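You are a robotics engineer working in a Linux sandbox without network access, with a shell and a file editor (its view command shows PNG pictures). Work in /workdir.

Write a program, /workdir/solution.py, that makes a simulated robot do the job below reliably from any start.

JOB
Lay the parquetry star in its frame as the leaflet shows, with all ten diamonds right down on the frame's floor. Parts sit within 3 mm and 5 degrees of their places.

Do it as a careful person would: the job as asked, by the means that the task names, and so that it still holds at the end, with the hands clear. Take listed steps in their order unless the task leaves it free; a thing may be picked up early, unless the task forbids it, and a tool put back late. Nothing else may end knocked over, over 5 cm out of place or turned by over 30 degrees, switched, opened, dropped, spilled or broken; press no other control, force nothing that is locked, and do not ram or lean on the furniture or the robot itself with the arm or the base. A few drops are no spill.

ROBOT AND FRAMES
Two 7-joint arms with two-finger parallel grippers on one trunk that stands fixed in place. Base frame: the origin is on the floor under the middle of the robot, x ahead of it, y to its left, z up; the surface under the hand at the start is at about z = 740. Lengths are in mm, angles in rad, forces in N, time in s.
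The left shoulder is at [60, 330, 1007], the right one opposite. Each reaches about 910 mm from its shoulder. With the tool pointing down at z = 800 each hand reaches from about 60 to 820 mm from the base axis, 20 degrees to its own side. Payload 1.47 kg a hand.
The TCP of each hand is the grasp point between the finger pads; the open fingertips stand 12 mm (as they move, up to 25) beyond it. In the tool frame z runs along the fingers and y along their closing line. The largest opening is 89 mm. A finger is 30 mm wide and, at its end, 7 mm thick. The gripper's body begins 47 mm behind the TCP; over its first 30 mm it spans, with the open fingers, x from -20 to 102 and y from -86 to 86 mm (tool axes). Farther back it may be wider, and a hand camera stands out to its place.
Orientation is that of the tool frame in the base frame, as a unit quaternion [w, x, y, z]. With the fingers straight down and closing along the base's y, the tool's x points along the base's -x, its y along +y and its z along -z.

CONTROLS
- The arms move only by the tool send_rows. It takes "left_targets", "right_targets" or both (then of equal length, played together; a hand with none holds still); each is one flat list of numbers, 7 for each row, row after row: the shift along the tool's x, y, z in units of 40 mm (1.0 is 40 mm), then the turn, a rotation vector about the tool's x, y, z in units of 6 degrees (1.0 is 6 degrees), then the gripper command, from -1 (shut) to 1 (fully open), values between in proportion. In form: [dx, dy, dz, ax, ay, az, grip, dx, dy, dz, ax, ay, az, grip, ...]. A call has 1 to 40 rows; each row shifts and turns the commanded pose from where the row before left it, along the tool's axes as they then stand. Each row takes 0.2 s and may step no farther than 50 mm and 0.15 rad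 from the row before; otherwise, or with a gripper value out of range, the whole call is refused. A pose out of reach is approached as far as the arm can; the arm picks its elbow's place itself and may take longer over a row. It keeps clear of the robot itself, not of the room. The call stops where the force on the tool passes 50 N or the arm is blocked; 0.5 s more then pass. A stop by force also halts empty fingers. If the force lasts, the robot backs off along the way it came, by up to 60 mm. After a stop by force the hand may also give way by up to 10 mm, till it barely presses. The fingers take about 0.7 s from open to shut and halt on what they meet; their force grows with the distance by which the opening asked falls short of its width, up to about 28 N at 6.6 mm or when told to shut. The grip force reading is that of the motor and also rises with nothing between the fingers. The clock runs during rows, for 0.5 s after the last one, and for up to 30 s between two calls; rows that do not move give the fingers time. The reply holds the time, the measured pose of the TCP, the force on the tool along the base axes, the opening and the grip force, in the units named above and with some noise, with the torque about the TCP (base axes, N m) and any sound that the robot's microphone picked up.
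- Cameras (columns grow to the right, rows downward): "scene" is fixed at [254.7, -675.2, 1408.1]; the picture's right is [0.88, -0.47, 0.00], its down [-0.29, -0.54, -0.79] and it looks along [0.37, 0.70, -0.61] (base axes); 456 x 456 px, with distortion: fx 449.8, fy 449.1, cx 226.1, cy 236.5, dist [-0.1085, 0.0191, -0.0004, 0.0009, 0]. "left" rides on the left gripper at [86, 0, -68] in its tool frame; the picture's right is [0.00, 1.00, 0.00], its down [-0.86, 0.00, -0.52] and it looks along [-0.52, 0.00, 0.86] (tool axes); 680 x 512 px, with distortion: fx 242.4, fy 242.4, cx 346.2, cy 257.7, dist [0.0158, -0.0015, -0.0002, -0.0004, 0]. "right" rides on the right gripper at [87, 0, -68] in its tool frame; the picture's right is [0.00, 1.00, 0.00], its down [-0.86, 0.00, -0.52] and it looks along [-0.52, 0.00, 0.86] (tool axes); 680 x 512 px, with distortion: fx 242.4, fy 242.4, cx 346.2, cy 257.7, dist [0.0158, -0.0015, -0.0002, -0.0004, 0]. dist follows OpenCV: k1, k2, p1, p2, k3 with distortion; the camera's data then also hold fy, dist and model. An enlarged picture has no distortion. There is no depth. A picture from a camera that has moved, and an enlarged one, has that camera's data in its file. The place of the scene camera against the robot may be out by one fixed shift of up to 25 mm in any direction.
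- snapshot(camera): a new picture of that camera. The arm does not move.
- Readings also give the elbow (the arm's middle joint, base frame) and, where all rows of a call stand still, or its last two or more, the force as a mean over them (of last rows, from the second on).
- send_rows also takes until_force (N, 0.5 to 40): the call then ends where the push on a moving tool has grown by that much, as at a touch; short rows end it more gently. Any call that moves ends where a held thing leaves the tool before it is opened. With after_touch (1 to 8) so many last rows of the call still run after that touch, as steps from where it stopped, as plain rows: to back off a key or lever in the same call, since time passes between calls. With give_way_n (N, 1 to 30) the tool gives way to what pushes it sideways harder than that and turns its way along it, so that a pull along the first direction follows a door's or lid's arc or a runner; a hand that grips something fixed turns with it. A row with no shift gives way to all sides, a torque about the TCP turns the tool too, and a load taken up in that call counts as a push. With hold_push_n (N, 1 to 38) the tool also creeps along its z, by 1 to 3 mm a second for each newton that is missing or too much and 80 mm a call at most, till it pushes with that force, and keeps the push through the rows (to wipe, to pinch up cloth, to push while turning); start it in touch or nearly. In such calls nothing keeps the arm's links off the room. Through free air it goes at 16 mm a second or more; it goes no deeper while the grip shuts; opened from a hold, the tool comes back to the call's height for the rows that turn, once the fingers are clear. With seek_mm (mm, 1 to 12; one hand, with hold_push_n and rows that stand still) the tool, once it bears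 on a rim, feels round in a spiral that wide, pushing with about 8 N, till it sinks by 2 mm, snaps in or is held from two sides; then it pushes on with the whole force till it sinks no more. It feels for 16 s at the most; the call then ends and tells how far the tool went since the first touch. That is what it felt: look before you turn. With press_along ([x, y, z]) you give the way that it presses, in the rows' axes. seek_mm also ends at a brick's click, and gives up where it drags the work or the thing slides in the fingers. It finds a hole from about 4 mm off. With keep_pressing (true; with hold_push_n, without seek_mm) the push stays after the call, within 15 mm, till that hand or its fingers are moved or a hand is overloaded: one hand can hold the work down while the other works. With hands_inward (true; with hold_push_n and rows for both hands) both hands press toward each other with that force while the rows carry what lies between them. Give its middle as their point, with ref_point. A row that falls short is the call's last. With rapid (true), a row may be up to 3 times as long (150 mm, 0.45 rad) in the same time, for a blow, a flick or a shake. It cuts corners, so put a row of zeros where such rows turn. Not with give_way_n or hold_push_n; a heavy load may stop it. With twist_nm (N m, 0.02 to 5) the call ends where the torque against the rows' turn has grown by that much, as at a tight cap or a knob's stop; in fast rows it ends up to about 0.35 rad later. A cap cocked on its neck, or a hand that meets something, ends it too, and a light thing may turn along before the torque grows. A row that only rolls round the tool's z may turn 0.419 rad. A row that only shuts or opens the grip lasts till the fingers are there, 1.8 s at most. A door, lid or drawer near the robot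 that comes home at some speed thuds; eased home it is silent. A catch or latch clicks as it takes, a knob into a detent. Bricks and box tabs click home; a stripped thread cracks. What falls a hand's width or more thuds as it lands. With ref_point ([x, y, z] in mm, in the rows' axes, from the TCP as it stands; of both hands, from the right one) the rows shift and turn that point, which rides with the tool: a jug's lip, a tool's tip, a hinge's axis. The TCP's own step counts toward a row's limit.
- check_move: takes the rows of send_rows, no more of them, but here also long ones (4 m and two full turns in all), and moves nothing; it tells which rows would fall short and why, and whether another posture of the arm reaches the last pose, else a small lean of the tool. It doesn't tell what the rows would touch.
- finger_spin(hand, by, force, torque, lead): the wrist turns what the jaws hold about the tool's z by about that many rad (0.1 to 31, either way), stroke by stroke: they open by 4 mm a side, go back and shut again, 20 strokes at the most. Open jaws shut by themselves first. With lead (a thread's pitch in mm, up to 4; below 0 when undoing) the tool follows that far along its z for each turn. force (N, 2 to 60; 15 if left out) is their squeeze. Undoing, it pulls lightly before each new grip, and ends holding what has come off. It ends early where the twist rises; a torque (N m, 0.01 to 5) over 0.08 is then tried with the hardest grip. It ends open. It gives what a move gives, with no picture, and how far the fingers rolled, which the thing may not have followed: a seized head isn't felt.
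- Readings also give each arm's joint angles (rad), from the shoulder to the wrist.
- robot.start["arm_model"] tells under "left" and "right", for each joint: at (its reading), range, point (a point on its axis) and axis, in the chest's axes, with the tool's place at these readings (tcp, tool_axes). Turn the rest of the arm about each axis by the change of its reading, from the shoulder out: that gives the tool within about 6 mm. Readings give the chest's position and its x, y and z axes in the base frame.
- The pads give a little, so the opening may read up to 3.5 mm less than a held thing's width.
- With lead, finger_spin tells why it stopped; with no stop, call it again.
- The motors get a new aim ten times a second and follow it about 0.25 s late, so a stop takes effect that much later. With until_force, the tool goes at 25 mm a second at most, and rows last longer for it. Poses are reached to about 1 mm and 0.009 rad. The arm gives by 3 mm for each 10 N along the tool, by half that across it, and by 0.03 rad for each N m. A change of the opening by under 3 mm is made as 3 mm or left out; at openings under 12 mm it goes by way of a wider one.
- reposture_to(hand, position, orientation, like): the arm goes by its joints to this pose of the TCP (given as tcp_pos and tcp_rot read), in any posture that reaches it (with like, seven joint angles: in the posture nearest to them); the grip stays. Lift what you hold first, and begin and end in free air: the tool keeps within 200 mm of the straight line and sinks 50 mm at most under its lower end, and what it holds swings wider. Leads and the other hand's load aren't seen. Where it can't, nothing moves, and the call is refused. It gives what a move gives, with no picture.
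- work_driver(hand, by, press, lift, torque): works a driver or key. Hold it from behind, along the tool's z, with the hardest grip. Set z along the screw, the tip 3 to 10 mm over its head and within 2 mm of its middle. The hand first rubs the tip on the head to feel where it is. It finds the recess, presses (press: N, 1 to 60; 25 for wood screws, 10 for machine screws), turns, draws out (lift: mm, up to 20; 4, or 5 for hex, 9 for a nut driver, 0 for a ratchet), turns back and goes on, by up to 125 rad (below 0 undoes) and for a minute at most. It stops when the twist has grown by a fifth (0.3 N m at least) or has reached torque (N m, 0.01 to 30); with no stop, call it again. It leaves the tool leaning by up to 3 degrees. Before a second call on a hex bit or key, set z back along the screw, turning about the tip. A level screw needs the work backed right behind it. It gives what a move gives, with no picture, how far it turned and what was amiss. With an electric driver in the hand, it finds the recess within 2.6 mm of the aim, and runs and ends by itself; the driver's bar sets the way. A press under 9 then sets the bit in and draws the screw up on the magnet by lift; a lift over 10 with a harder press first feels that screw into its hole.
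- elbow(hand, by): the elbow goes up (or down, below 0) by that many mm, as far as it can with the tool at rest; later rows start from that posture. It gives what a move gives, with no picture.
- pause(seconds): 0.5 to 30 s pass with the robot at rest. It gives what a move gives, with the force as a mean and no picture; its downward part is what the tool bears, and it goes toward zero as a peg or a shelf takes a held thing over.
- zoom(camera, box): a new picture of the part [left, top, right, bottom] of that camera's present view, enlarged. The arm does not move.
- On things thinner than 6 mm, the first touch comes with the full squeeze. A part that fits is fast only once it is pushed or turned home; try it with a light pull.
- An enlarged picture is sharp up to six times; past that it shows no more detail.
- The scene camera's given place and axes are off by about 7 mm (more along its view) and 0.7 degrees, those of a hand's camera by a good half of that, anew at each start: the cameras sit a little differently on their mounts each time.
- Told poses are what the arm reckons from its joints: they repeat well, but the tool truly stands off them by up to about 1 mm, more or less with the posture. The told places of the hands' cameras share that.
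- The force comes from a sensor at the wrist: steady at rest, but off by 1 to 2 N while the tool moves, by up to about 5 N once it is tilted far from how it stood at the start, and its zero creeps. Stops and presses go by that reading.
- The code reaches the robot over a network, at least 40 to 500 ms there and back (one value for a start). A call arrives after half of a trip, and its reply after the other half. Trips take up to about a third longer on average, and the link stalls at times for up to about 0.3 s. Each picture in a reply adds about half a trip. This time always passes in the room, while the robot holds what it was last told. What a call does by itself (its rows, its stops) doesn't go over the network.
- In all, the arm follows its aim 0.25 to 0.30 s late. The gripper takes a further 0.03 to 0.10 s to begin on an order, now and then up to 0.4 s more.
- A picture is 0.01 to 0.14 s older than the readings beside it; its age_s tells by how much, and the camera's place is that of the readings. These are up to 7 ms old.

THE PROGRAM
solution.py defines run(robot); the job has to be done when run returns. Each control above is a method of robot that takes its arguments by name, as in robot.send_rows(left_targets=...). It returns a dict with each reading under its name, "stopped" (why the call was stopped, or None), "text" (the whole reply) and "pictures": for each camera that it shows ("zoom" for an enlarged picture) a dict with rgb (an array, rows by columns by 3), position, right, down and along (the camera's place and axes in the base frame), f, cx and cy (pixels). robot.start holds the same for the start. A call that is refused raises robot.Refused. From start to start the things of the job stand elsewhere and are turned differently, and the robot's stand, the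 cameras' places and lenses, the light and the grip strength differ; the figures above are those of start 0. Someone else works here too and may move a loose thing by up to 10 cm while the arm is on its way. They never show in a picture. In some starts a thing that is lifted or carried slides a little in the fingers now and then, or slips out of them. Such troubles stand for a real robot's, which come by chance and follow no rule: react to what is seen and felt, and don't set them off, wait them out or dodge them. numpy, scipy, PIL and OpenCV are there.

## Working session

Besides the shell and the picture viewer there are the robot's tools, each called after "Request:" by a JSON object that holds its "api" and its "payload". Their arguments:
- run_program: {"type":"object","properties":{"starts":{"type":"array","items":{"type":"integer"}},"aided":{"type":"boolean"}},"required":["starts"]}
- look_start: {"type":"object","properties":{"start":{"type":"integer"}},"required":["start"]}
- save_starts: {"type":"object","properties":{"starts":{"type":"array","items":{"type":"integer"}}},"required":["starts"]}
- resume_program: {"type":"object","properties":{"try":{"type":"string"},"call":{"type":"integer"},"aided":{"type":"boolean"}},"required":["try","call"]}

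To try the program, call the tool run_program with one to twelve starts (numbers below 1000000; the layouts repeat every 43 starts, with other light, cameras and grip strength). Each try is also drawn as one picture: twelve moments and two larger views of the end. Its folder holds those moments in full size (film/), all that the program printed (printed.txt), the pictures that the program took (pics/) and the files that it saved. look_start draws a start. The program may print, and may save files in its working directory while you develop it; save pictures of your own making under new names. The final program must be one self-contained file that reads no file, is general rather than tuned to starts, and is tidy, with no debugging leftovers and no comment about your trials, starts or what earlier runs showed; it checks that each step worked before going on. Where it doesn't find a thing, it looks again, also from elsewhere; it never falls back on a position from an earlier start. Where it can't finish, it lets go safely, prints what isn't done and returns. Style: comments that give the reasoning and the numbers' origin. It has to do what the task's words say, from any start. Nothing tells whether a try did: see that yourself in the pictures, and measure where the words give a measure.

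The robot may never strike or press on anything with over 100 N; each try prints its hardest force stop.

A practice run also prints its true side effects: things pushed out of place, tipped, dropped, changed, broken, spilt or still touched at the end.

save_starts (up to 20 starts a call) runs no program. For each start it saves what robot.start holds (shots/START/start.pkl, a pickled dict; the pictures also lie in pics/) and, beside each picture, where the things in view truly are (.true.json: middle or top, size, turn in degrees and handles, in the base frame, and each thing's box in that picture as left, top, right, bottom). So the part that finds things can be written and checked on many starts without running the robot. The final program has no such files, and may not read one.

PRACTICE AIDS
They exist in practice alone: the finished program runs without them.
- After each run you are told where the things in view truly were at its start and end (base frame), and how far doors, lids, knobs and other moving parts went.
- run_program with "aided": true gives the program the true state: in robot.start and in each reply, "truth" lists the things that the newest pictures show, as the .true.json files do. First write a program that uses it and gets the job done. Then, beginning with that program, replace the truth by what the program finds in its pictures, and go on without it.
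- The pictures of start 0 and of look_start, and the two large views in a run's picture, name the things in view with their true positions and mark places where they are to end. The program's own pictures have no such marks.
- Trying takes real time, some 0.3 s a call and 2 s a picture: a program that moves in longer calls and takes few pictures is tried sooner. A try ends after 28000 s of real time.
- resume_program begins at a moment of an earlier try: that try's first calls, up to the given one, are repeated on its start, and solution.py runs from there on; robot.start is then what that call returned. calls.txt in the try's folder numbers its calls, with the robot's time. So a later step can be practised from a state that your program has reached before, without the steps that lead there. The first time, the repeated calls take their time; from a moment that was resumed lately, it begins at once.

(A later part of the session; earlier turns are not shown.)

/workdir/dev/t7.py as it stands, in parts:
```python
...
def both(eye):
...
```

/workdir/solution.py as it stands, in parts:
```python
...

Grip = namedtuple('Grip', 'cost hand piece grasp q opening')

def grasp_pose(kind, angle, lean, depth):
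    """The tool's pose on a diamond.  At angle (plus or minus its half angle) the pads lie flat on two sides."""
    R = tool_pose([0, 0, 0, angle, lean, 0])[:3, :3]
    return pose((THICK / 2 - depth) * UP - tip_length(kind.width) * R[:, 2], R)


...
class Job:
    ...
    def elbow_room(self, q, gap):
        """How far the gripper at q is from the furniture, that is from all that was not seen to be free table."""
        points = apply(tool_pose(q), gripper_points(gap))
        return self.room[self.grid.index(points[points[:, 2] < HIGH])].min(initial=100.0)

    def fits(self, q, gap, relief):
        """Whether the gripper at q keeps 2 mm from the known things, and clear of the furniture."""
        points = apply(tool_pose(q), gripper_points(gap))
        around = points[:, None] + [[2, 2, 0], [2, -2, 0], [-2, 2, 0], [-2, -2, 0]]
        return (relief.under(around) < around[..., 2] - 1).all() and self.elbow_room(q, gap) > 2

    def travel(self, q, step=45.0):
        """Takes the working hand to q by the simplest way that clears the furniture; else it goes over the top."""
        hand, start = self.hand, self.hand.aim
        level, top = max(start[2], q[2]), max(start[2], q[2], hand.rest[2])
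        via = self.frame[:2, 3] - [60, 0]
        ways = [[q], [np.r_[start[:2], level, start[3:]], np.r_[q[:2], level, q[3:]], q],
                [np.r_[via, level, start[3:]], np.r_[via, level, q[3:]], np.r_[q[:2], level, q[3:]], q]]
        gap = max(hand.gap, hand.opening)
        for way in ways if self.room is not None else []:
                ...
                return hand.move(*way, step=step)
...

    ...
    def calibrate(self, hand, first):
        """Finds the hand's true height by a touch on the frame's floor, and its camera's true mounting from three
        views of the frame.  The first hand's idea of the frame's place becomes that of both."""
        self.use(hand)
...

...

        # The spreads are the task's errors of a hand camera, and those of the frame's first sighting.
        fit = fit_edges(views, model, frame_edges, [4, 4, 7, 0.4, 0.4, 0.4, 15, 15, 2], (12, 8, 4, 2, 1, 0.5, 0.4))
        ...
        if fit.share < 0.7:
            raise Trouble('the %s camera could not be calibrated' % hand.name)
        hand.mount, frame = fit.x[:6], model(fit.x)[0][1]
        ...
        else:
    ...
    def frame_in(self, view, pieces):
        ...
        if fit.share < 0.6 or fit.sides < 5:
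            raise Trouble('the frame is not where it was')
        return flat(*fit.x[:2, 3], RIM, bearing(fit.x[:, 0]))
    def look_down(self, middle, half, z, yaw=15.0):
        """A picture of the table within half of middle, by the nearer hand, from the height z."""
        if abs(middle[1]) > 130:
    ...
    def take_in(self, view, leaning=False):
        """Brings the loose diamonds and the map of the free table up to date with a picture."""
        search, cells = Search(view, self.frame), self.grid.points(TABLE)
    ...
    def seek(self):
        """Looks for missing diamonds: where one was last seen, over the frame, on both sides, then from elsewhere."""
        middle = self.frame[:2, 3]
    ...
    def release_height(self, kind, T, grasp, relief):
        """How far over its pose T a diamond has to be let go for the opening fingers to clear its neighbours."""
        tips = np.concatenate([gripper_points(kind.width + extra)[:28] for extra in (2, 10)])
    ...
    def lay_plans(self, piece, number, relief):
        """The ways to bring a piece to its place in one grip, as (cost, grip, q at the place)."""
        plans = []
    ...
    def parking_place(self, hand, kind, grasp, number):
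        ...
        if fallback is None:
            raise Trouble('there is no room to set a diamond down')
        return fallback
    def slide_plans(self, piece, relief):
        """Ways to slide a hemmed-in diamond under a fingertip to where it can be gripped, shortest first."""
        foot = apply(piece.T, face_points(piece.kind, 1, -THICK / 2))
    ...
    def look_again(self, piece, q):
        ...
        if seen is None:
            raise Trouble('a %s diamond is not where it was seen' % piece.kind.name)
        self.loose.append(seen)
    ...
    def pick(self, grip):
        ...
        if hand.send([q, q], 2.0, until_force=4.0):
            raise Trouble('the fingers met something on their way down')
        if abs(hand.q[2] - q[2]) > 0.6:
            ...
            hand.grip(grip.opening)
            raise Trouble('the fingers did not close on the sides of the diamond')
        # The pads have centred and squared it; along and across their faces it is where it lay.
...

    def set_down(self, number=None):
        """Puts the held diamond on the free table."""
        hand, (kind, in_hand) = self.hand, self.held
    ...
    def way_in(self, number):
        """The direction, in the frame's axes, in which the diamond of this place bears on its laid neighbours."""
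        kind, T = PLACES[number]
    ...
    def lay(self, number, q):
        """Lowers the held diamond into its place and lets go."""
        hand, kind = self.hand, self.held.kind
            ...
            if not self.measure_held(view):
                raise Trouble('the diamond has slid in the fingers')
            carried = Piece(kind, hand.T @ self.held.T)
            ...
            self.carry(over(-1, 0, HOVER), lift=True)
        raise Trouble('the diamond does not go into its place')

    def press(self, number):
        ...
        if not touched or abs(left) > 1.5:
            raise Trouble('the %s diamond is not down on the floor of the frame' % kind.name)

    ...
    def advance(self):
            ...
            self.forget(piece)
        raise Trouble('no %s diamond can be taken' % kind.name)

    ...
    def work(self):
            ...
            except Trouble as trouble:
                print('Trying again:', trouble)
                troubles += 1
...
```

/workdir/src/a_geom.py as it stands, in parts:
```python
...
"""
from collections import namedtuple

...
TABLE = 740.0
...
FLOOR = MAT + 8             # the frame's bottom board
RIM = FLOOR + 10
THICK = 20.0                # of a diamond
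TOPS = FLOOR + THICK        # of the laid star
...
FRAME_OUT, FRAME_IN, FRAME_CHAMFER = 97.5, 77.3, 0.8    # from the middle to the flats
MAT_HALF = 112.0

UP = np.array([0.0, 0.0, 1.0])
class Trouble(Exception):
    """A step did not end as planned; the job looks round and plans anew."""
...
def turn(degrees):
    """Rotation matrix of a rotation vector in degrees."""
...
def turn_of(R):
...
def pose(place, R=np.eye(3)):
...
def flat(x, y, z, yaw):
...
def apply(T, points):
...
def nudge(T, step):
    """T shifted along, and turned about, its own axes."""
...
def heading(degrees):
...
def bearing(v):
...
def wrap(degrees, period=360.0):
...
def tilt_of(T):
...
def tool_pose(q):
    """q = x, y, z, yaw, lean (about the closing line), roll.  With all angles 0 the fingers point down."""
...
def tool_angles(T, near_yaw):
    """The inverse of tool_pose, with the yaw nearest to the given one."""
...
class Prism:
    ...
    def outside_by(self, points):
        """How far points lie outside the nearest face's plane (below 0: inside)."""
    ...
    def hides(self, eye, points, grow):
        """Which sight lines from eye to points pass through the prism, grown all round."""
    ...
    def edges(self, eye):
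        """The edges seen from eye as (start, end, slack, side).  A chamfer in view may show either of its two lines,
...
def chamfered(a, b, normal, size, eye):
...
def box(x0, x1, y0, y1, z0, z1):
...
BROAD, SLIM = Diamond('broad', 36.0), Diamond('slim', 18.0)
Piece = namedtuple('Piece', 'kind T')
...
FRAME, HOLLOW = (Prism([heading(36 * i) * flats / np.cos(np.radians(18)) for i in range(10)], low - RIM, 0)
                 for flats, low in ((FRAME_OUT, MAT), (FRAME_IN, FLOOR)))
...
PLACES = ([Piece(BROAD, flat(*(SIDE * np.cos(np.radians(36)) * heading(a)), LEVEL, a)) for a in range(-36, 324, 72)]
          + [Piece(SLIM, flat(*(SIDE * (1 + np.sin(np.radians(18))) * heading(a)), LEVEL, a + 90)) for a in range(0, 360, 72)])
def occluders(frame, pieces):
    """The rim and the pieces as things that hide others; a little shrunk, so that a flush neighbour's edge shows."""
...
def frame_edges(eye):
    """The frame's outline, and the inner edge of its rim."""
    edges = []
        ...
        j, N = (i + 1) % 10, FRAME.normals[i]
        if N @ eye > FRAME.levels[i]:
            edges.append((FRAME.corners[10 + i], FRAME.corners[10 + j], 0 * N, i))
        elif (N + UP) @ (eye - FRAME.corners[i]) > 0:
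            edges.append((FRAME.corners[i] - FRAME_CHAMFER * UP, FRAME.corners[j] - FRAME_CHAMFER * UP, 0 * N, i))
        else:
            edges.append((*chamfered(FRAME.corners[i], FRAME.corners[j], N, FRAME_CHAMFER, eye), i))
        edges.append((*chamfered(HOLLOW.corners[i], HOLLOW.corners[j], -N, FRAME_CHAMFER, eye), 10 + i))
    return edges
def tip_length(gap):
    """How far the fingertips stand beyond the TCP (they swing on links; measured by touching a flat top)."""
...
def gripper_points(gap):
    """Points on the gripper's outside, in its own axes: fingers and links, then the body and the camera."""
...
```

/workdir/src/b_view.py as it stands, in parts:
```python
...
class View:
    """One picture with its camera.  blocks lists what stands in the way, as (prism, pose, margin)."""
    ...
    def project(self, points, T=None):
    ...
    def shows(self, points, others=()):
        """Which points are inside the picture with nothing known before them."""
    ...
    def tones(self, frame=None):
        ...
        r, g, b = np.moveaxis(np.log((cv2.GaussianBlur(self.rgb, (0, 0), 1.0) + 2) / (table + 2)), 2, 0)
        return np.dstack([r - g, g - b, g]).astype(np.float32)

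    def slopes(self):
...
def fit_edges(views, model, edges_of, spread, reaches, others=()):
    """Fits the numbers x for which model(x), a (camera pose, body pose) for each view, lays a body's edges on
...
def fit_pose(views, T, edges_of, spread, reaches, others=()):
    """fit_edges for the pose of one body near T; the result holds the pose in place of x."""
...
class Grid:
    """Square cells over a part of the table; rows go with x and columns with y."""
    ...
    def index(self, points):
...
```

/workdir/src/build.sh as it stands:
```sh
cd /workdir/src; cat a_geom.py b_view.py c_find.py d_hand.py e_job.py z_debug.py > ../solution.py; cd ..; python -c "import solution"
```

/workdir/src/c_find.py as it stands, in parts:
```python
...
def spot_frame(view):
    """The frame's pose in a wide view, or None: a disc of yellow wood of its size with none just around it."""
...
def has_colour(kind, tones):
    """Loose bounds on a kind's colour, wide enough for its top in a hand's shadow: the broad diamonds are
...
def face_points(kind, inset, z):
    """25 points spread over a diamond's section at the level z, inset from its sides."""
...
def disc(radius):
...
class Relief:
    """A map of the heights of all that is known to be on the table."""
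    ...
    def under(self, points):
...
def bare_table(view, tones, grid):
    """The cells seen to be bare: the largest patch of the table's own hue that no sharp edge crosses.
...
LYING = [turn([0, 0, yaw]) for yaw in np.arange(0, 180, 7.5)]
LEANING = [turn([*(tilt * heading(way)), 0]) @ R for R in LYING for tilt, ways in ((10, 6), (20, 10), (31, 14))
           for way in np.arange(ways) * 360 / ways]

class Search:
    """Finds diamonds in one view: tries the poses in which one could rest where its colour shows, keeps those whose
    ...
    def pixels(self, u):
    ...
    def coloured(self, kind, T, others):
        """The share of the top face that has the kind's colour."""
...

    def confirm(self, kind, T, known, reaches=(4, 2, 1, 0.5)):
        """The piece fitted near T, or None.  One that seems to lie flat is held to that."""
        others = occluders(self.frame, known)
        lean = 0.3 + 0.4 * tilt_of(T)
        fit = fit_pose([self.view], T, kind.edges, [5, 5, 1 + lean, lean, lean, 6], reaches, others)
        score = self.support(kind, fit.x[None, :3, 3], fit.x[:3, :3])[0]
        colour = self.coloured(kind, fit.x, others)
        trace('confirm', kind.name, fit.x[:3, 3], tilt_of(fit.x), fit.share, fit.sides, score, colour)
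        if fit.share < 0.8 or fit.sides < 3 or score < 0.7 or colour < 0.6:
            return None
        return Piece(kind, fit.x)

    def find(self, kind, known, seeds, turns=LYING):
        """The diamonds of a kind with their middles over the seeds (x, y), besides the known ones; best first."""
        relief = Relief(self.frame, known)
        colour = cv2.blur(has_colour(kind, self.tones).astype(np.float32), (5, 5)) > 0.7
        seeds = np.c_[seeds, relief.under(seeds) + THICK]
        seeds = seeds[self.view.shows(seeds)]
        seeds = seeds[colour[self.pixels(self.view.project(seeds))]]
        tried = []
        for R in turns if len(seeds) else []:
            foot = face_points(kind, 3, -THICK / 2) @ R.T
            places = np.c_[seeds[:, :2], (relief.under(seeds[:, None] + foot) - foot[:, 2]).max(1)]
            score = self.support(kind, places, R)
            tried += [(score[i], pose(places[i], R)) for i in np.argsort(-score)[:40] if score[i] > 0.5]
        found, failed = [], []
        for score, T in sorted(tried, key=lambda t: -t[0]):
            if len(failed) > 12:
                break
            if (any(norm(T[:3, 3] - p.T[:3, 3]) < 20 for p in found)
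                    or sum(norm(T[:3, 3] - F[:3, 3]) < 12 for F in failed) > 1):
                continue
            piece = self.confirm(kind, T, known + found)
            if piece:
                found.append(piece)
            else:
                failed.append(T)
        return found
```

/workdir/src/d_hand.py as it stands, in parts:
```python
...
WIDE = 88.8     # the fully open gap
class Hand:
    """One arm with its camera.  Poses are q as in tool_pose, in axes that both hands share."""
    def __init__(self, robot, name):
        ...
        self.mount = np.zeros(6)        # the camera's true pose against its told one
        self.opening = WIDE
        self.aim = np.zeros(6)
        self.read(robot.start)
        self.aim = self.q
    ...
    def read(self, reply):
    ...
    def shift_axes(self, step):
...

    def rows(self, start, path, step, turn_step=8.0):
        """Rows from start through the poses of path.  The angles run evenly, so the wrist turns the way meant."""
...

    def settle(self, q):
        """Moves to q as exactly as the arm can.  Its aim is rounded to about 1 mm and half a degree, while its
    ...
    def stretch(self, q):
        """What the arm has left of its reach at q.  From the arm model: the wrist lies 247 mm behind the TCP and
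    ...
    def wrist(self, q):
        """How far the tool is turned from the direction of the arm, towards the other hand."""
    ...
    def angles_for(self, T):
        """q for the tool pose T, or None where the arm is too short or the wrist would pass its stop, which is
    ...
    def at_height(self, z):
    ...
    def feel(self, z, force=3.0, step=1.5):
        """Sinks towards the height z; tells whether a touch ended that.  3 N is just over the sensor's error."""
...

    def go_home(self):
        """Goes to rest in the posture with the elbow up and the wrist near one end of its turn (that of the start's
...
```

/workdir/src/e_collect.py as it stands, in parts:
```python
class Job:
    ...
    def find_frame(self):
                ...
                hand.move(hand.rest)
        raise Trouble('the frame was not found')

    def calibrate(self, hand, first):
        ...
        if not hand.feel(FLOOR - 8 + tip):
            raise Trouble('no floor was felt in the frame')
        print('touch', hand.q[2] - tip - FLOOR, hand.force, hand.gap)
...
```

```bash
cd /workdir; cp -r src src_v1; rm src/e_collect.py; python - <<'E'
import re
def sub(path, old, new):
    s=open(path).read(); assert s.count(old)==1,(path,old,s.count(old)); open(path,'w').write(s.replace(old,new))
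g='src/a_geom.py'
sub(g,'''        if N @ eye > FRAME.levels[i]:
            edges.append((FRAME.corners[10 + i], FRAME.corners[10 + j], 0 * N, i))
        elif (N + UP) @ (eye - FRAME.corners[i]) > 0:
            edges.append((FRAME.corners[i] - FRAME_CHAMFER * UP, FRAME.corners[j] - FRAME_CHAMFER * UP, 0 * N, i))
        else:
            edges.append((*chamfered(FRAME.corners[i], FRAME.corners[j], N, FRAME_CHAMFER, eye), i))
''','''        a, b, wall_in_view = FRAME.corners[i], FRAME.corners[j], N @ eye > FRAME.levels[i]
        if wall_in_view:
            edges.append((FRAME.corners[10 + i], FRAME.corners[10 + j], 0 * N, i))
        if wall_in_view or (N + UP) @ (eye - a) < 0:
            edges.append((*chamfered(a, b, N, FRAME_CHAMFER, eye), i))
        else:
            edges.append((a - FRAME_CHAMFER * UP, b - FRAME_CHAMFER * UP, 0 * N, i))
''')
sub(g,'"""The frame\'s outline, and the inner edge of its rim."""','"""The edges of the frame\'s outer wall that are seen from eye, and the inner edge of its rim."""')
sub(g,'MAT_HALF = 112.0','MAT_HALF = 115.0')
sub(g,'from collections import namedtuple','from collections import Counter, namedtuple')
v='src/b_view.py'
sub(v,'''        return np.dstack([r - g, g - b, g]).astype(np.float32)
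''','''        # A washed-out pixel is brighter than it reads.
        return np.dstack([r - g, g - b, np.maximum(g, np.where(self.rgb[..., 1] > 247, 0.2, g))]).astype(np.float32)
''')
f='src/c_find.py'
s=open(f).read()
i=s.index('    def confirm(self')
s=s[:i]+'''    def confirm(self, kind, T, known, reaches=(4, 2, 1, 0.5)):
        """Fits a diamond near T; one that seems to lie flat is held to that.  Gives the merit of the fit, which is
        1 at best and 0 where there is no such diamond, and the piece."""
        others = occluders(self.frame, known)
        lean = 0.3 + 0.4 * tilt_of(T)
        fit = fit_pose([self.view], T, kind.edges, [5, 5, 1 + lean, lean, lean, 6], reaches, others)
        support = self.support(kind, fit.x[None, :3, 3], fit.x[:3, :3])[0]
        colour = self.coloured(kind, fit.x, others)
        trace('confirm', kind.name, fit.x[:3, 3], tilt_of(fit.x), fit.share, fit.sides, support, colour)
        real = fit.share > 0.8 and fit.sides >= 3 and support > 0.7 and colour > 0.6
        return real * (fit.share + support) / 2, Piece(kind, fit.x)

    def find(self, kind, known, seeds, turns=LYING):
        """The diamonds of a kind with their middles over the seeds (x, y), besides the known ones; best first."""
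        relief = Relief(self.frame, known)
        colour = cv2.blur(has_colour(kind, self.tones).astype(np.float32), (5, 5)) > 0.7
        seeds = np.c_[seeds, relief.under(seeds) + THICK]
        seeds = seeds[self.view.shows(seeds)]
        seeds = seeds[colour[self.pixels(self.view.project(seeds))]]
        guesses = []
        for R in turns if len(seeds) else []:
            foot = face_points(kind, 3, -THICK / 2) @ R.T
            places = np.c_[seeds[:, :2], (relief.under(seeds[:, None] + foot) - foot[:, 2]).max(1)]
            score = self.support(kind, places, R)
            guesses += [(score[i], pose(places[i], R)) for i in np.argsort(-score)[:40] if score[i] > 0.5]
        # A few guesses are fitted at each spot, until one is beyond doubt; the best fit there stands.
        found, tried, patience = [], [], 2 if turns is LYING else 6
        for score, T in sorted(guesses, key=lambda guess: -guess[0]):
            rival = max((merit for merit, p in found if norm(T[:3, 3] - p.T[:3, 3]) < 20), default=0)
            if rival > 0.93 or sum(norm(T[:3, 3] - place) < 12 for place in tried) >= patience:
                continue
            elsewhere = [(merit, p) for merit, p in found if norm(T[:3, 3] - p.T[:3, 3]) >= 20]
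            merit, piece = self.confirm(kind, T, known + [p for _, p in elsewhere])
            if merit > rival:
                found = elsewhere + [(merit, piece)]
            tried.append(T[:3, 3])
            if len(tried) > 2 * len(found) + 6 * patience:
                break
        return [piece for merit, piece in sorted(found, key=lambda f: -f[0])]
'''
open(f,'w').write(s)

h='src/d_hand.py'
s=open(h).read()
i=s.index('    def rows(self'); j=s.index('    def settle(')
s=s[:i]+'''    def steps(self, path, step, turn_step=8.0):
        """The poses of single rows along path, after the present aim.  The angles run evenly, so the wrist turns
        the way meant."""
        poses = [self.aim]
        for end in path:
            way = end - poses[-1]
            count = int(np.ceil(max(norm(way[:3]) / step, norm(way[3:]) / turn_step, 1)))
            poses.extend(np.linspace(poses[-1], end, count + 1)[1:])
        return poses

    def rows(self, poses):
        changes = [inv(tool_pose(a)) @ tool_pose(b) for a, b in zip(poses, poses[1:])]
        grip = 2 * self.opening / WIDE - 1
        return {self.name + '_targets': [float(v) for T in changes for v in (*T[:3, 3] / 40, *turn_of(T[:3, :3]) / 6, grip)]}

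    def send(self, path, step, **options):
        """Plays the path; gives why it was stopped, or None."""
        poses = self.steps(path, step)
        for first in range(0, len(poses) - 1, 40):
            part = poses[first:first + 41]
            reply = self.robot.send_rows(**self.rows(part), **options)
            self.aim = part[-1]
            self.read(reply)
            if reply['stopped'] or 'hold_push_n' in options:
                self.aim = self.q
            if self.held and self.gap < self.held.kind.width - 6:
                self.held = None
                raise Trouble('the diamond slipped out of the fingers')
            if reply['stopped']:
                return reply['stopped']
        return None

    def move(self, *path, step=45.0):
        """A move through free air, with a still row at its end for the arm to catch up."""
        path = [np.asarray(q, float) for q in path]
        end = path[-1]
        stopped = self.send(path + [end], step)
        if not stopped and norm(self.q[:3] - end[:3]) > 2:
            stopped = self.send([end] * 3, step)
        if not stopped and norm(self.q[:3] - end[:3]) > 2.5:
            # Where a row fell short, the later ones went on from there; the rest of the way is made up.
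            trace('OFF', self.q - end)
            self.aim = self.q
            stopped = self.send([end] * 3, min(step, 15.0))
        if stopped or norm(self.q[:3] - end[:3]) > 5 or norm(self.q[3:] - end[3:]) > 3:
            self.aim = self.q
            raise Trouble('the %s arm did not get where it was sent (%s)' % (self.name, stopped or 'out of reach'))

    def reaches(self, *path):
        """Asks the robot itself whether it can follow the path."""
        return 'fall short' not in self.robot.check_move(**self.rows(self.steps(path, 300.0, 60.0)))['text']

'''+s[j:]
s=s.replace('''        self.opening = WIDE
        self.aim = np.zeros(6)
''','''        self.calibrated = False
        self.opening = WIDE
        self.held = None                # a Piece with its pose in the tool's axes
        self.aim = np.zeros(6)
''')
s=s.replace('''    def go_home(self):''','''    def rub(self, path, step):
        """Follows the path while pushing down with 5 N.  The fingertips grip wood better than wood or the table do,
        so a diamond under them comes along."""
        self.send(path, step, hold_push_n=5.0, press_along=[float(v) for v in -self.T[2, :3]])

    def go_home(self):''')
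open(h,'w').write(s)
E
cat > src/e_job.py <<'E'

# --------------------------------------------------------------------------------------------------------- job

HIGH = TABLE + 215      # the hands start above this level, clear of all that stands on the table
HOVER = 32.0            # height over its place at which a diamond is measured: 12 mm over its neighbours

# How far the fingertips reach down a diamond's sides.  The laid ones stand 10 mm over the rim: with 9 mm the fingers
# stay above the rim, and with 6.5 mm a diamond is 3 mm inside the rim before they come down to its neighbours' tops.
LAY_DEPTHS = (9.0, 6.5)
FETCH_DEPTHS = (14.0, 9.0, 6.0, 4.0)

Grip = namedtuple('Grip', 'cost hand piece grasp q opening')


def grasp_pose(kind, angle, lean, depth):
    """The tool's pose on a diamond.  At angle (plus or minus its half angle) the pads lie flat on two sides."""
    R = tool_pose([0, 0, 0, angle, lean, 0])[:3, :3]
    return pose((THICK / 2 - depth) * UP - tip_length(kind.width) * R[:, 2], R)


def raised(q, by):
    return np.r_[q[:2], q[2] + by, q[3:]]


def way_between(A, B):
    """The shift and turn, as a change of q, that take a diamond from A to B; it looks the same after half a turn."""
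    return np.r_[(B - A)[:2, 3], 0, wrap(bearing(B[:, 0]) - bearing(A[:, 0]), 180), 0, 0]


class Job:
    def __init__(self, robot):
        self.hands = [Hand(robot, 'left'), Hand(robot, 'right')]
        self.hand = self.hands[0]       # the one at work; the other rests
        self.frame = None
        self.laid = {}                  # for the number of each filled place, its diamond as last seen
        self.loose = []                 # the other diamonds, where last seen
        self.last_seen = None           # where a missing diamond is looked for first
        self.grid = self.bare = self.free = self.room = None    # maps of the table
        # What went on since the star last grew, so that what failed is not simply repeated.
        self.setbacks, self.tried, self.coaxed = 0, [], Counter()

    def place(self, number):
        return Piece(PLACES[number].kind, self.frame @ PLACES[number].T)

    def known(self, without=None):
        return [piece for piece in list(self.laid.values()) + self.loose if piece is not without]

    def relief(self, without=None):
        return Relief(self.frame, self.known(without))

    def forget(self, piece):
        self.loose = [p for p in self.loose if p is not piece]
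        self.laid = {number: p for number, p in self.laid.items() if p is not piece}
        self.last_seen = piece.T[:2, 3]

    def missing(self, *kinds):
        return sum(max(5 - sum(piece.kind is kind for piece in self.known()), 0) for kind in kinds)

    def is_near(self, piece, number, distance, angle):
        way = way_between(piece.T, self.place(number).T)
        return piece.kind is PLACES[number].kind and norm(way[:2]) < distance and abs(way[3]) < angle

    # ---- getting about

    def use(self, hand):
        if hand is not self.hand:
            self.park()
            self.hand = hand

    def park(self):
        hand = self.hand
        rise = hand.at_height(max(hand.aim[2], hand.rest[2]))
        while hand.stretch(rise) < 5 and rise[2] > HIGH:
            rise[2] -= 10
        hand.move(rise, hand.rest)

    def can_follow(self, hand, *path):
        self.use(hand)
        return hand.reaches(*path)

    def elbow_room(self, q, gap):
        """How far the gripper at q is from the furniture, that is from all that was not seen to be free table."""
        points = apply(tool_pose(q), gripper_points(gap))
        return self.room[self.grid.index(points[points[:, 2] < HIGH])].min(initial=100.0)

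    def fits(self, q, gap, relief):
        """Whether the gripper at q keeps 2 mm from the known things, and clear of the furniture."""
        points = apply(tool_pose(q), gripper_points(gap))
        around = points[:, None] + [[2, 2, 0], [2, -2, 0], [-2, 2, 0], [-2, -2, 0]]
        return (relief.under(around) < around[..., 2] - 1).all() and self.elbow_room(q, gap) > 2

    def travel(self, q, step=45.0):
        """Takes the working hand to q by the simplest way that clears the furniture; else it goes over the top."""
        hand, start = self.hand, self.hand.aim
        level, top = max(start[2], q[2]), max(start[2], q[2], hand.rest[2])
        via = self.frame[:2, 3] - [60, 0]
        ways = [[q], [np.r_[start[:2], level, start[3:]], np.r_[q[:2], level, q[3:]], q],
                [np.r_[via, level, start[3:]], np.r_[via, level, q[3:]], np.r_[q[:2], level, q[3:]], q]]
        gap = max(hand.gap, hand.opening)
        for way in ways if self.room is not None else []:
            poses = np.concatenate([np.linspace(a, b, 20)[1:] for a, b in zip([start] + way, way)])
            least = min(8.0, self.elbow_room(start, gap), self.elbow_room(q, gap))
            if all(self.elbow_room(p, gap) >= max(least - 2, 1) and hand.wrist(p) > 5 for p in poses):
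                trace('way', len(way), min(hand.stretch(p) for p in poses), min(hand.wrist(p) for p in poses))
                return hand.move(*way, step=step)
        top = max(min(top, 1000.0), level)
        trace('way', 'top')
        hand.move(np.r_[start[:2], top, start[3:]], np.r_[q[:2], top, q[3:]], q, step=step)

    # ---- getting to know the scene

    def find_frame(self):
        for x, y in ((450, 100), (550, 300), (330, 60)):
            for hand in self.hands:
                self.use(hand)
                hand.opening = WIDE
                hand.move(hand.at_height(1060), [x, y * hand.side, 1060, 10 * hand.side, 0, 0])
                # The upper part of the view holds no dark fingers, which would make the camera wash out the rest.
                for part in ([120, 0, 560, 330], None):
                    frame = spot_frame(hand.look(part=part))
                    if frame is not None:
                        return frame
        raise Trouble('the frame was not found')

    def calibrate(self, hand):
        """Finds the hand's true height by a touch on the frame's floor, and its camera's true mounting from three
        views of the frame.  The first hand's idea of the frame's place becomes that of both."""
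        self.use(hand)
        middle = self.frame[:2, 3]
        near = middle + 40 * heading(bearing(hand.shoulder[:2] - middle))
        tip, hand.opening = tip_length(0), 0.0
        hand.move([*near, hand.aim[2], 30 * hand.side, 0, 0], [*near, RIM + 30 + tip, 30 * hand.side, 0, 0])
        hand.feel(FLOOR + 6 + tip, 5.0, 5.0)
        if not hand.feel(FLOOR - 10 + tip):
            raise Trouble('no floor was felt in the frame')
        hand.shift_axes([0, 0, hand.q[2] - tip - FLOOR])
        hand.move(hand.at_height(RIM + 70))
        hand.opening = WIDE
        views = []
        for yaw, z, back in ((140, 900, 0), (80, 845, 10), (20, 930, 70)):
            yaw = (yaw + 7 * self.setbacks) * hand.side
            hand.move([*(near - back * heading(yaw)), z, yaw, 0, 0])
            views.append(hand.look(apply(self.frame, FRAME.corners * 1.05)))

        def model(x):
            frame = nudge(self.frame, [x[6], x[7], 0, 0, 0, x[8]])
            return [(nudge(view.told, x[:6]), frame) for view in views]

        # The spreads are the task's errors of a hand camera, and those of the frame's first sighting.
        fit = fit_edges(views, model, frame_edges, [4, 4, 7, 0.4, 0.4, 0.4, 15, 15, 2], (12, 8, 4, 2, 1, 0.5, 0.4))
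        trace('cal', fit.x, fit.share)
        if fit.share < 0.7:
            raise Trouble('the %s camera could not be calibrated' % hand.name)
        frame = model(fit.x)[0][1]
        if any(other.calibrated for other in self.hands):
            hand.shift_axes(frame[:3, 3] - self.frame[:3, 3])
        else:
            self.frame, self.grid = frame, Relief(frame, []).grid
            self.bare = np.abs(apply(inv(frame), self.grid.points(RIM))[..., :2]).max(2) < MAT_HALF + 4
            self.free = self.bare.copy()
        hand.mount, hand.calibrated = fit.x[:6], True

    def frame_in(self, view, pieces):
        """The frame as this very picture shows it, which takes out the errors of the arm's present posture; they
        are about 1 mm.  Three sides are enough to fix it.  None if it is not there."""
        fit = fit_pose([view], self.frame, frame_edges, [1.5, 1.5, 0.7, 0.15, 0.15, 0.7], (2.2, 1, 0.5, 0.4),
                       [(kind, T, 1.5) for kind, T in pieces])
        trace('frame', (inv(self.frame) @ fit.x)[:3, 3], bearing(fit.x[:, 0]), fit.share, fit.sides)
        return flat(*fit.x[:2, 3], RIM, bearing(fit.x[:, 0])) if fit.share > 0.6 and fit.sides >= 3 else None

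    def look_down(self, middle, half, z, yaw=15.0):
        """A picture of the table within half of middle, by the nearer hand, from the height z."""
        if abs(middle[1]) > 130:
            self.use(self.hands[int(middle[1] < 0)])
        hand = self.hand
        # The fingers hide what lies more than 40 degrees ahead of the camera, which is 86 mm behind the TCP.
        q = np.r_[middle, z, 0, 0, 0]
        q[3] = bearing(middle - hand.shoulder[:2]) + yaw * hand.side
        q[:2] -= (0.3 * (z - TABLE) - 45) * heading(q[3])
        while hand.stretch(q) < 15:
            q[:2] += 10 * heading(bearing(hand.shoulder[:2] - q[:2]))
        hand.opening = WIDE
        self.travel(q)
        return hand.look([[*(middle + np.multiply(half, [a, b])), TABLE] for a in (-1, 1) for b in (-1, 1)])

    def take_in(self, view, leaning=False):
        """Brings the loose diamonds and the map of the free table up to date with a picture."""
        search, cells = Search(view, self.frame), self.grid.points(TABLE)
        self.bare |= bare_table(view, search.tones, self.grid)
        # A diamond is an island in the bare table, or is on the mat; the furniture's clutter is not searched.
        ground = cv2.morphologyEx(self.bare.astype(np.uint8), cv2.MORPH_CLOSE, disc(25)) > 0
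        seeds = Grid(view.eye, (420, 420), 3.5).xy.reshape(-1, 2)
        seeds = seeds[ground[self.grid.index(seeds)]]
        self.loose = [p for p in self.loose if not view.shows(apply(p.T, p.kind.corners)).all()
                      or search.confirm(p.kind, p.T, self.known(p))[0]]
        for kind in (BROAD, SLIM):
            if self.missing(kind):
                fresh = seeds[Relief(self.frame, self.loose).under(seeds) <= Relief(self.frame, []).under(seeds)]
                self.loose += search.find(kind, self.known(), fresh, FALLEN if leaning else LYING)[:self.missing(kind)]
        self.free |= self.bare
        for kind, T in self.loose:
            # The table under and just behind a diamond, with the sharp part of its shadow, is no furniture.
            near = np.abs(self.grid.xy - T[:2, 3]).max(2) < 90
            self.free[near] |= kind.hides(apply(inv(T), view.eye), apply(inv(T), cells[near]), 5.0)
        furniture = cv2.morphologyEx((~self.free).astype(np.uint8), cv2.MORPH_OPEN, disc(6))
        self.room = ndimage.distance_transform_edt(furniture == 0) * self.grid.cell
        trace('take_in', [(p.kind.name, np.round(p.T[:3, 3]), round(tilt_of(p.T))) for p in self.loose])

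    def survey_side(self, side, shift=0.0):
        self.use(self.hands[side < 0])
        middle = self.frame[:2, 3] + [-40, side * (230 + shift)]
        self.take_in(self.look_down(middle, (260, 230), 1060, 15 + shift / 4), leaning=shift != 0)

    def prepare(self):
        """Does what is still left of getting to know the scene."""
        if not any(hand.calibrated for hand in self.hands):
            for hand in self.hands:
                hand.go_home()
            self.frame = self.find_frame()
        for hand in sorted(self.hands, key=lambda hand: hand is not self.hand):
            if not hand.calibrated:
                self.calibrate(hand)
                self.survey_side(hand.side)

    def seek(self):
        """Looks for missing diamonds: where one was last seen, over the frame, on both sides, then from elsewhere."""
        middle, yaw = self.frame[:2, 3], 15 + 35 * (self.setbacks % 3)
        looks = [lambda: self.take_in(self.look_down(self.last_seen, (170, 170), 960, yaw), leaning=True),
                 lambda: self.inspect(90), lambda: self.survey_side(1), lambda: self.survey_side(-1),
                 lambda: self.take_in(self.look_down(middle - [230, 0], (200, 280), 1060), leaning=True),
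                 lambda: self.survey_side(1, 120), lambda: self.survey_side(-1, 120), lambda: self.inspect(45)]
        for look in looks[self.last_seen is None:]:
            if not self.missing(BROAD, SLIM):
                break
            look()

    def inspect(self, turned=0.0):
        """Looks at the star, from another side after each setback.  A place counts as filled only while its diamond
        is seen to lie in it."""
        view = self.look_down(self.frame[:2, 3], (135, 135), 915, 30 + (turned + 50 * self.setbacks) % 150)
        frame = self.frame_in(view, self.known())
        if frame is None:
            moved = spot_frame(self.look_down(self.frame[:2, 3], (250, 250), 1000))
            self.frame = self.frame if moved is None else moved
            raise Trouble('the frame is not where it was')
        view.T = self.frame @ inv(frame) @ view.T
        # A fallen diamond is found first, as it may hide laid ones.
        if self.missing(BROAD, SLIM):
            self.take_in(view, leaning=True)
        search, count = Search(view, self.frame), len(self.laid)
        for number, piece in list(self.laid.items()):
            kind, T = self.place(number)
            others = occluders(self.frame, self.known(piece))
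            if view.shows(apply(T, face_points(kind, 2, THICK / 2)), others).mean() < 0.6:
                continue
            fit = fit_pose([view], T, kind.edges, [3, 3, 0.2, 0.1, 0.1, 4], (2.5, 1.2, 0.6), others)
            colour = search.coloured(kind, fit.x, others)
            trace('inspect', number, (inv(T) @ fit.x)[:2, 3], way_between(T, fit.x)[3], fit.share, colour)
            if fit.share > 0.7 and colour > 0.5:
                self.laid[number] = Piece(kind, fit.x)
            else:
                self.forget(piece)
        if len(self.laid) < count:
            self.take_in(view, leaning=True)

    # ---- planning

    def failures(self, q):
        return sum(norm(q[:2] - other[:2]) < 15 and norm(q[3:] - other[3:]) < 15 for other in self.tried)

    def grips(self, piece, leans, depths, relief):
        """The ways to take a piece.  Deep grips, upright tools, room for the fingers and an arm well within its reach
        are best."""
        kind, found = piece.kind, []
        top = apply(piece.T, face_points(kind, 4, THICK / 2))
        if (relief.under(top) > top[:, 2] + 3).any():
            return found
        angles = np.array([1, -1, 1, -1]) * kind.half_angle + [0, 0, 180, 180]
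        for hand, angle, lean, depth in product(self.hands, angles, leans, depths):
            grasp = grasp_pose(kind, angle, lean, depth - min(abs(lean), 8) / 8)
            q = hand.angles_for(piece.T @ grasp)
            if q is None or hand.stretch(raised(q, 80)) < 3 or self.failures(q) > 1:
                continue
            for extra, cost in ((16, 0), (8, 10)):
                if self.fits(q, kind.width + extra, relief):
                    cost += (norm(q[4:]) + 100 / depth - 100 / depths[0] + 3 * (hand is not self.hand)
                             + max(20 - hand.stretch(q), 0) / 4 + max(15 - self.elbow_room(q, kind.width + extra), 0) / 2
                             + 8 * self.failures(q))
                    found.append(Grip(cost, hand, piece, grasp, q, kind.width + extra))
                    break
        return sorted(found, key=lambda grip: grip.cost)

    def release_height(self, kind, T, grasp, relief):
        """How far over its pose T a diamond has to be let go for the opening fingers to clear its neighbours."""
        tips = np.concatenate([gripper_points(kind.width + extra)[:28] for extra in (2, 10)])
        tips = apply(T @ grasp, np.c_[tips[:, :2], np.full(len(tips), tip_length(kind.width))])
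        return max((relief.under(tips) + 0.7 - tips[:, 2]).max(), 0.0)

    def lay_plans(self, piece, number, relief):
        """The ways to bring a piece to its place in one grip, as (cost, grip, q at the place)."""
        plans = []
        for grip, half_turn in product(self.grips(piece, (0, 4, -4, 8, -8), LAY_DEPTHS, relief), (0, 180)):
            T = nudge(self.place(number).T, [0, 0, 0, 0, 0, half_turn])
            q = grip.hand.angles_for(T @ grip.grasp)
            if q is not None and self.elbow_room(q, piece.kind.width + 10) > 2:
                height = self.release_height(piece.kind, T, grip.grasp, relief)
                if height < RIM - FLOOR - 1.2:
                    plans.append((grip.cost + max(25 - grip.hand.stretch(q), 0) / 3 + abs(grip.hand.wrist(q) - 100) / 60
                                  + abs(q[3] - grip.q[3]) / 60 + height / 2, grip, q))
        return plans

    def parking_place(self, kind, grasp, number):
        """A pose on the free table at which the working hand can set a diamond down; if possible, one from which
        it can then go to the place of that number in one grip."""
        hand, relief = self.hand, self.relief()
        taken = ndimage.distance_transform_edt(relief.height <= TABLE) * self.grid.cell
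        spots = Grid(self.frame[:2, 3], (280, 280), 35.0).xy.reshape(-1, 2)
        spots = spots[(taken[self.grid.index(spots)] > 62) & (self.room[self.grid.index(spots)] > 60)]
        found = []
        for spot in sorted(spots, key=lambda spot: norm(spot - self.frame[:2, 3] + [190, 0])):
            for yaw in sorted(range(0, 360, 30), key=lambda yaw: abs(wrap(yaw + bearing(-grasp[:2, 0]) - hand.aim[3]))):
                T = flat(*spot, TABLE + THICK / 2, yaw)
                q = hand.angles_for(T @ grasp)
                if q is None or not self.fits(q, kind.width + 16, relief):
                    continue
                if number is None or any(plan[0] < 20 for plan in self.lay_plans(Piece(kind, T), number, relief)):
                    return T, q
                found.append((T, q))
            if len(found) > 30:
                break
        if not found:
            raise Trouble('there is no room to set a diamond down')
        return found[0]

    def presses(self, piece, relief):
        """The ways to set the shut fingertips on the middle of a piece's top, as (cost, hand, q), best first.  They
        measure 30 by 14 mm, so along a slim diamond they touch nothing else."""
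        found = []
        for hand, angle, lean in product(self.hands, range(0, 360, 30), (0, 10, -10, 20, -20)):
            R = tool_pose([0, 0, 0, bearing(piece.T[:, 0]) + angle, lean, 0])[:3, :3]
            # A leaning fingertip bears on one edge, 15 mm from its middle; that edge goes to the middle.
            q = hand.angles_for(pose(apply(piece.T, [0, 0, THICK / 2]) - R @ [-15 * np.sign(lean), 0, tip_length(0)], R))
            if q is not None and self.fits(raised(q, 3), 0, relief):
                found.append((abs(lean) + max(12 - self.elbow_room(q, 0), 0) + 15 * (piece.kind is SLIM and angle % 180 > 0)
                              + (abs(q[3] - hand.aim[3]) / 60 if hand is self.hand else 12), hand, q))
        return sorted(found, key=lambda press: press[0])

    def slide_plans(self, piece, relief):
        """Ways to slide a hemmed-in diamond under a fingertip to where it can be gripped, shortest first."""
        foot = apply(piece.T, face_points(piece.kind, 1, -THICK / 2))
        presses = self.presses(piece, relief)
        for length in (25, 45, 65):
            plans = []
            for way in range(0, 360, 30):
                step = np.r_[length * heading(way), 0]
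                swept = foot + np.linspace(0.25, 1.25, 9)[:, None, None] * step
                if (relief.under(swept) > swept[..., 2] + 2).any() or self.room[self.grid.index(swept[3:])].min() < 1:
                    continue
                grips = self.grips(Piece(piece.kind, pose(step) @ piece.T), (0, 10, -10), (9.0,), relief)
                for cost, hand, q in presses if grips else []:
                    end = q + np.r_[step, 0, 0, 0]
                    if (hand.angles_for(tool_pose(end)) is not None and self.fits(raised(end, 3), 0, relief)
                            and not self.failures(q)):
                        plans.append((cost + grips[0].cost, hand, q, end))
                        break
            yield from sorted(plans, key=lambda plan: plan[0])

    # ---- handling

    def look_again(self, piece, q):
        """Looks at a piece from just over q, as somebody may have moved it.  Gives it as it lies now."""
        self.tried.append(q)
        self.travel(raised(q, 75))
        view = self.hand.look(apply(piece.T, piece.kind.corners * [1.5, 2, 1]))
        self.forget(piece)
        merit, seen = Search(view, self.frame).confirm(piece.kind, piece.T, self.known(), (8, 4, 2, 1, 0.5))
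        if not merit:
            raise Trouble('a %s diamond is not where it was seen' % piece.kind.name)
        if tilt_of(seen.T) > 2:
            return seen
        # Lying flat, it rests on a level known by touch, which is surer than its size in the picture.
        levels = self.relief().under(apply(seen.T, face_points(piece.kind, 3, 0))) + THICK / 2
        level = min(levels, key=lambda level: abs(level - seen.T[2, 3]))
        return Piece(piece.kind, flat(*seen.T[:2, 3], level if abs(level - seen.T[2, 3]) < 2.5 else seen.T[2, 3],
                                      bearing(seen.T[:, 0])))

    def pick(self, grip):
        hand = grip.hand
        self.use(hand)
        hand.opening = grip.opening
        kind, T = self.look_again(grip.piece, grip.q)
        q = tool_angles(T @ grip.grasp, hand.aim[3])
        # The fingertips stop 8 mm over its top, and go the rest of the way under a force limit.
        depth = THICK / 2 - apply(grip.grasp, [0, 0, tip_length(kind.width)])[2]
        hand.move(q + np.r_[(depth + 8) * T[:3, 2], 0, 0, 0])
        if hand.send([q, q], 2.0, until_force=4.0):
            raise Trouble('the fingers met something on their way down')
        if abs(hand.q[2] - q[2]) > 0.6:
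            hand.move(raised(q, q[2] - hand.q[2]))
        hand.grip(0.0)
        trace('gripped', hand.gap, hand.q - q, depth)
        if abs(hand.gap - kind.width) > 2.5:
            hand.grip(grip.opening)
            raise Trouble('the fingers did not close on the sides of the diamond')
        # The pads have centred and squared it; along and across their faces it is where it lay.
        lying = inv(hand.T) @ T
        hand.held = Piece(kind, pose([lying[0, 3], 0, lying[2, 3]], inv(grip.grasp)[:3, :3]))
        hand.move(raised(hand.aim, max(self.relief().height.max() + 12 - apply(T, kind.corners)[:, 2].min(), 12)), step=12.0)

    def set_down(self, number=None):
        """Puts the held diamond on the free table."""
        hand, (kind, in_hand) = self.hand, self.hand.held
        T, q = self.parking_place(kind, inv(in_hand), number)
        self.travel(np.r_[q[:2], max(hand.aim[2], q[2] + 40), q[3:]], step=25.0)
        if not hand.feel(q[2] + 8, 4.0, 4.0):
            hand.feel(q[2] - 6)
        trace('set_down', hand.q - q)
        if hand.q[2] > q[2] + 15:
            self.room[norm(self.grid.xy - T[:2, 3], axis=2) < 70] = 10
            raise Trouble('something lies where the diamond was to be set down')
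        T[:2, 3] = (hand.T @ in_hand)[:2, 3]
        self.let_go(kind.width + 14)
        self.loose.append(Piece(kind, T))

    def let_go(self, opening):
        self.hand.held = None
        self.hand.grip(opening)
        self.hand.move(raised(self.hand.aim, 12), raised(self.hand.aim, 45), step=12.0)

    def measure_held(self, view):
        """Measures how the diamond sits in the fingers; tells whether it is still fit to be laid."""
        hand, (kind, in_hand) = self.hand, self.hand.held
        # Where the pads cover the top's chamfer, its edge would seem to lie farther in.
        end = tip_length(hand.gap)
        depth = end - in_hand[2, 3] + THICK / 2
        pads = [(box(-16, 16, *sorted((s * (hand.gap / 2 - 3), s * (hand.gap / 2 + 3))), end - depth - 3, end), hand.T, 0.0)
                for s in (1, -1)]
        camera, tip = view.T, pose([0, 0, end - depth / 2])

        def moved(x):
            return nudge(tip, x) @ inv(tip) @ in_hand

        def fitted(start, spread):
            fit = fit_edges([view], lambda x: [(camera, hand.T @ moved(start + x))], kind.edges, spread,
                            (4, 2, 1, 0.5, 0.4), pads)
            trace('held', start + fit.x, fit.share, fit.sides)
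            return fit._replace(x=start + fit.x)

        # One picture tells a slide between the pads only to about 0.7 mm and 2 degrees.  So the diamond is taken to
        # sit as it was gripped, or to have sunk straight down, unless the picture clearly says otherwise.
        free = fitted(np.zeros(6), [4, 2, 4, 0.5, 8, 1])
        if free.share > 0.75 and abs(free.x[4]) < 3.5:
            sunk = abs(free.x[2]) > 1.5
            firm = fitted(free.x * [sunk, 0, sunk, 0, 0, 0], [3, 2, 1.5 if sunk else 0.4, 0.2, 0.3, 1])
            if firm.share > 0.75:
                hand.held = Piece(kind, moved(firm.x))
                return depth - firm.x[2] > 2
        if free.share > 0.75:
            hand.held = Piece(kind, moved(free.x))
        return False

    def way_in(self, number):
        """The direction, in the frame's axes, in which the diamond of this place bears on its laid neighbours."""
        kind, T = PLACES[number]
        normals = kind.normals[:4] @ T[:3, :3].T
        beside = apply(T, (kind.corners[:4] + np.roll(kind.corners[:4], -1, 0)) * [0.5, 0.5, 0]) + 3 * normals
        way = sum((normals[PLACES[n].kind.outside_by(apply(inv(PLACES[n].T), beside)) < 0].sum(0) for n in self.laid),
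                  np.zeros(3))
        return way / max(norm(way), 1e-6)

    def lay(self, number, q):
        """Lowers the held diamond into its place and lets go."""
        hand, kind = self.hand, self.hand.held.kind
        way = self.way_in(number)
        across = np.cross(UP, way) if way.any() else PLACES[number].T[:3, 1]
        self.travel(raised(q, max(HOVER, hand.aim[2] - q[2])), step=25.0)
        for shift in ((0.3, 0), (1.0, 0), (0.5, 0.9), (0.5, -0.9), (-0.4, 0)):
            view = hand.look(part=[166, 125, 526, 396])
            if not self.measure_held(view):
                raise Trouble('the diamond has slid in the fingers')
            carried = Piece(kind, hand.T @ hand.held.T)
            frame = self.frame_in(view, self.known() + [carried])
            if frame is None:
                raise Trouble('the frame is not where it was')
            T = frame @ PLACES[number].T
            if T[:3, 0] @ carried.T[:3, 0] < 0:
                T = nudge(T, [0, 0, 0, 0, 0, 180])
            q = tool_angles(T @ inv(hand.held.T), hand.aim[3])
            height = self.release_height(kind, T, inv(hand.held.T), self.relief())

            def over(inward, sideways, up):
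                return q + np.r_[frame[:3, :3] @ (inward * way + sideways * across) + up * UP, 0, 0, 0]

            # It comes down 3 mm away from its neighbours to just over the rim, and then moves up to them: that
            # squares them up, and its sharp foot cannot catch on their tops.
            hand.move(over(-3, 0, THICK + 4), step=10.0)
            if not hand.feel(q[2] + RIM - FLOOR + 3, 3.0, 2.0):
                hand.settle(over(*shift, RIM - FLOOR + 3))
                trace('settled', hand.q - over(*shift, RIM - FLOOR + 3), hand.force)
                touched = hand.feel(q[2] + (height or -1.0), 2.5, 0.8)
                trace('down', number, touched, hand.q - q, height, hand.force)
                if hand.q[2] - q[2] < max(height + 1.2, 3.0) or not touched:
                    return self.let_go(kind.width + 8)
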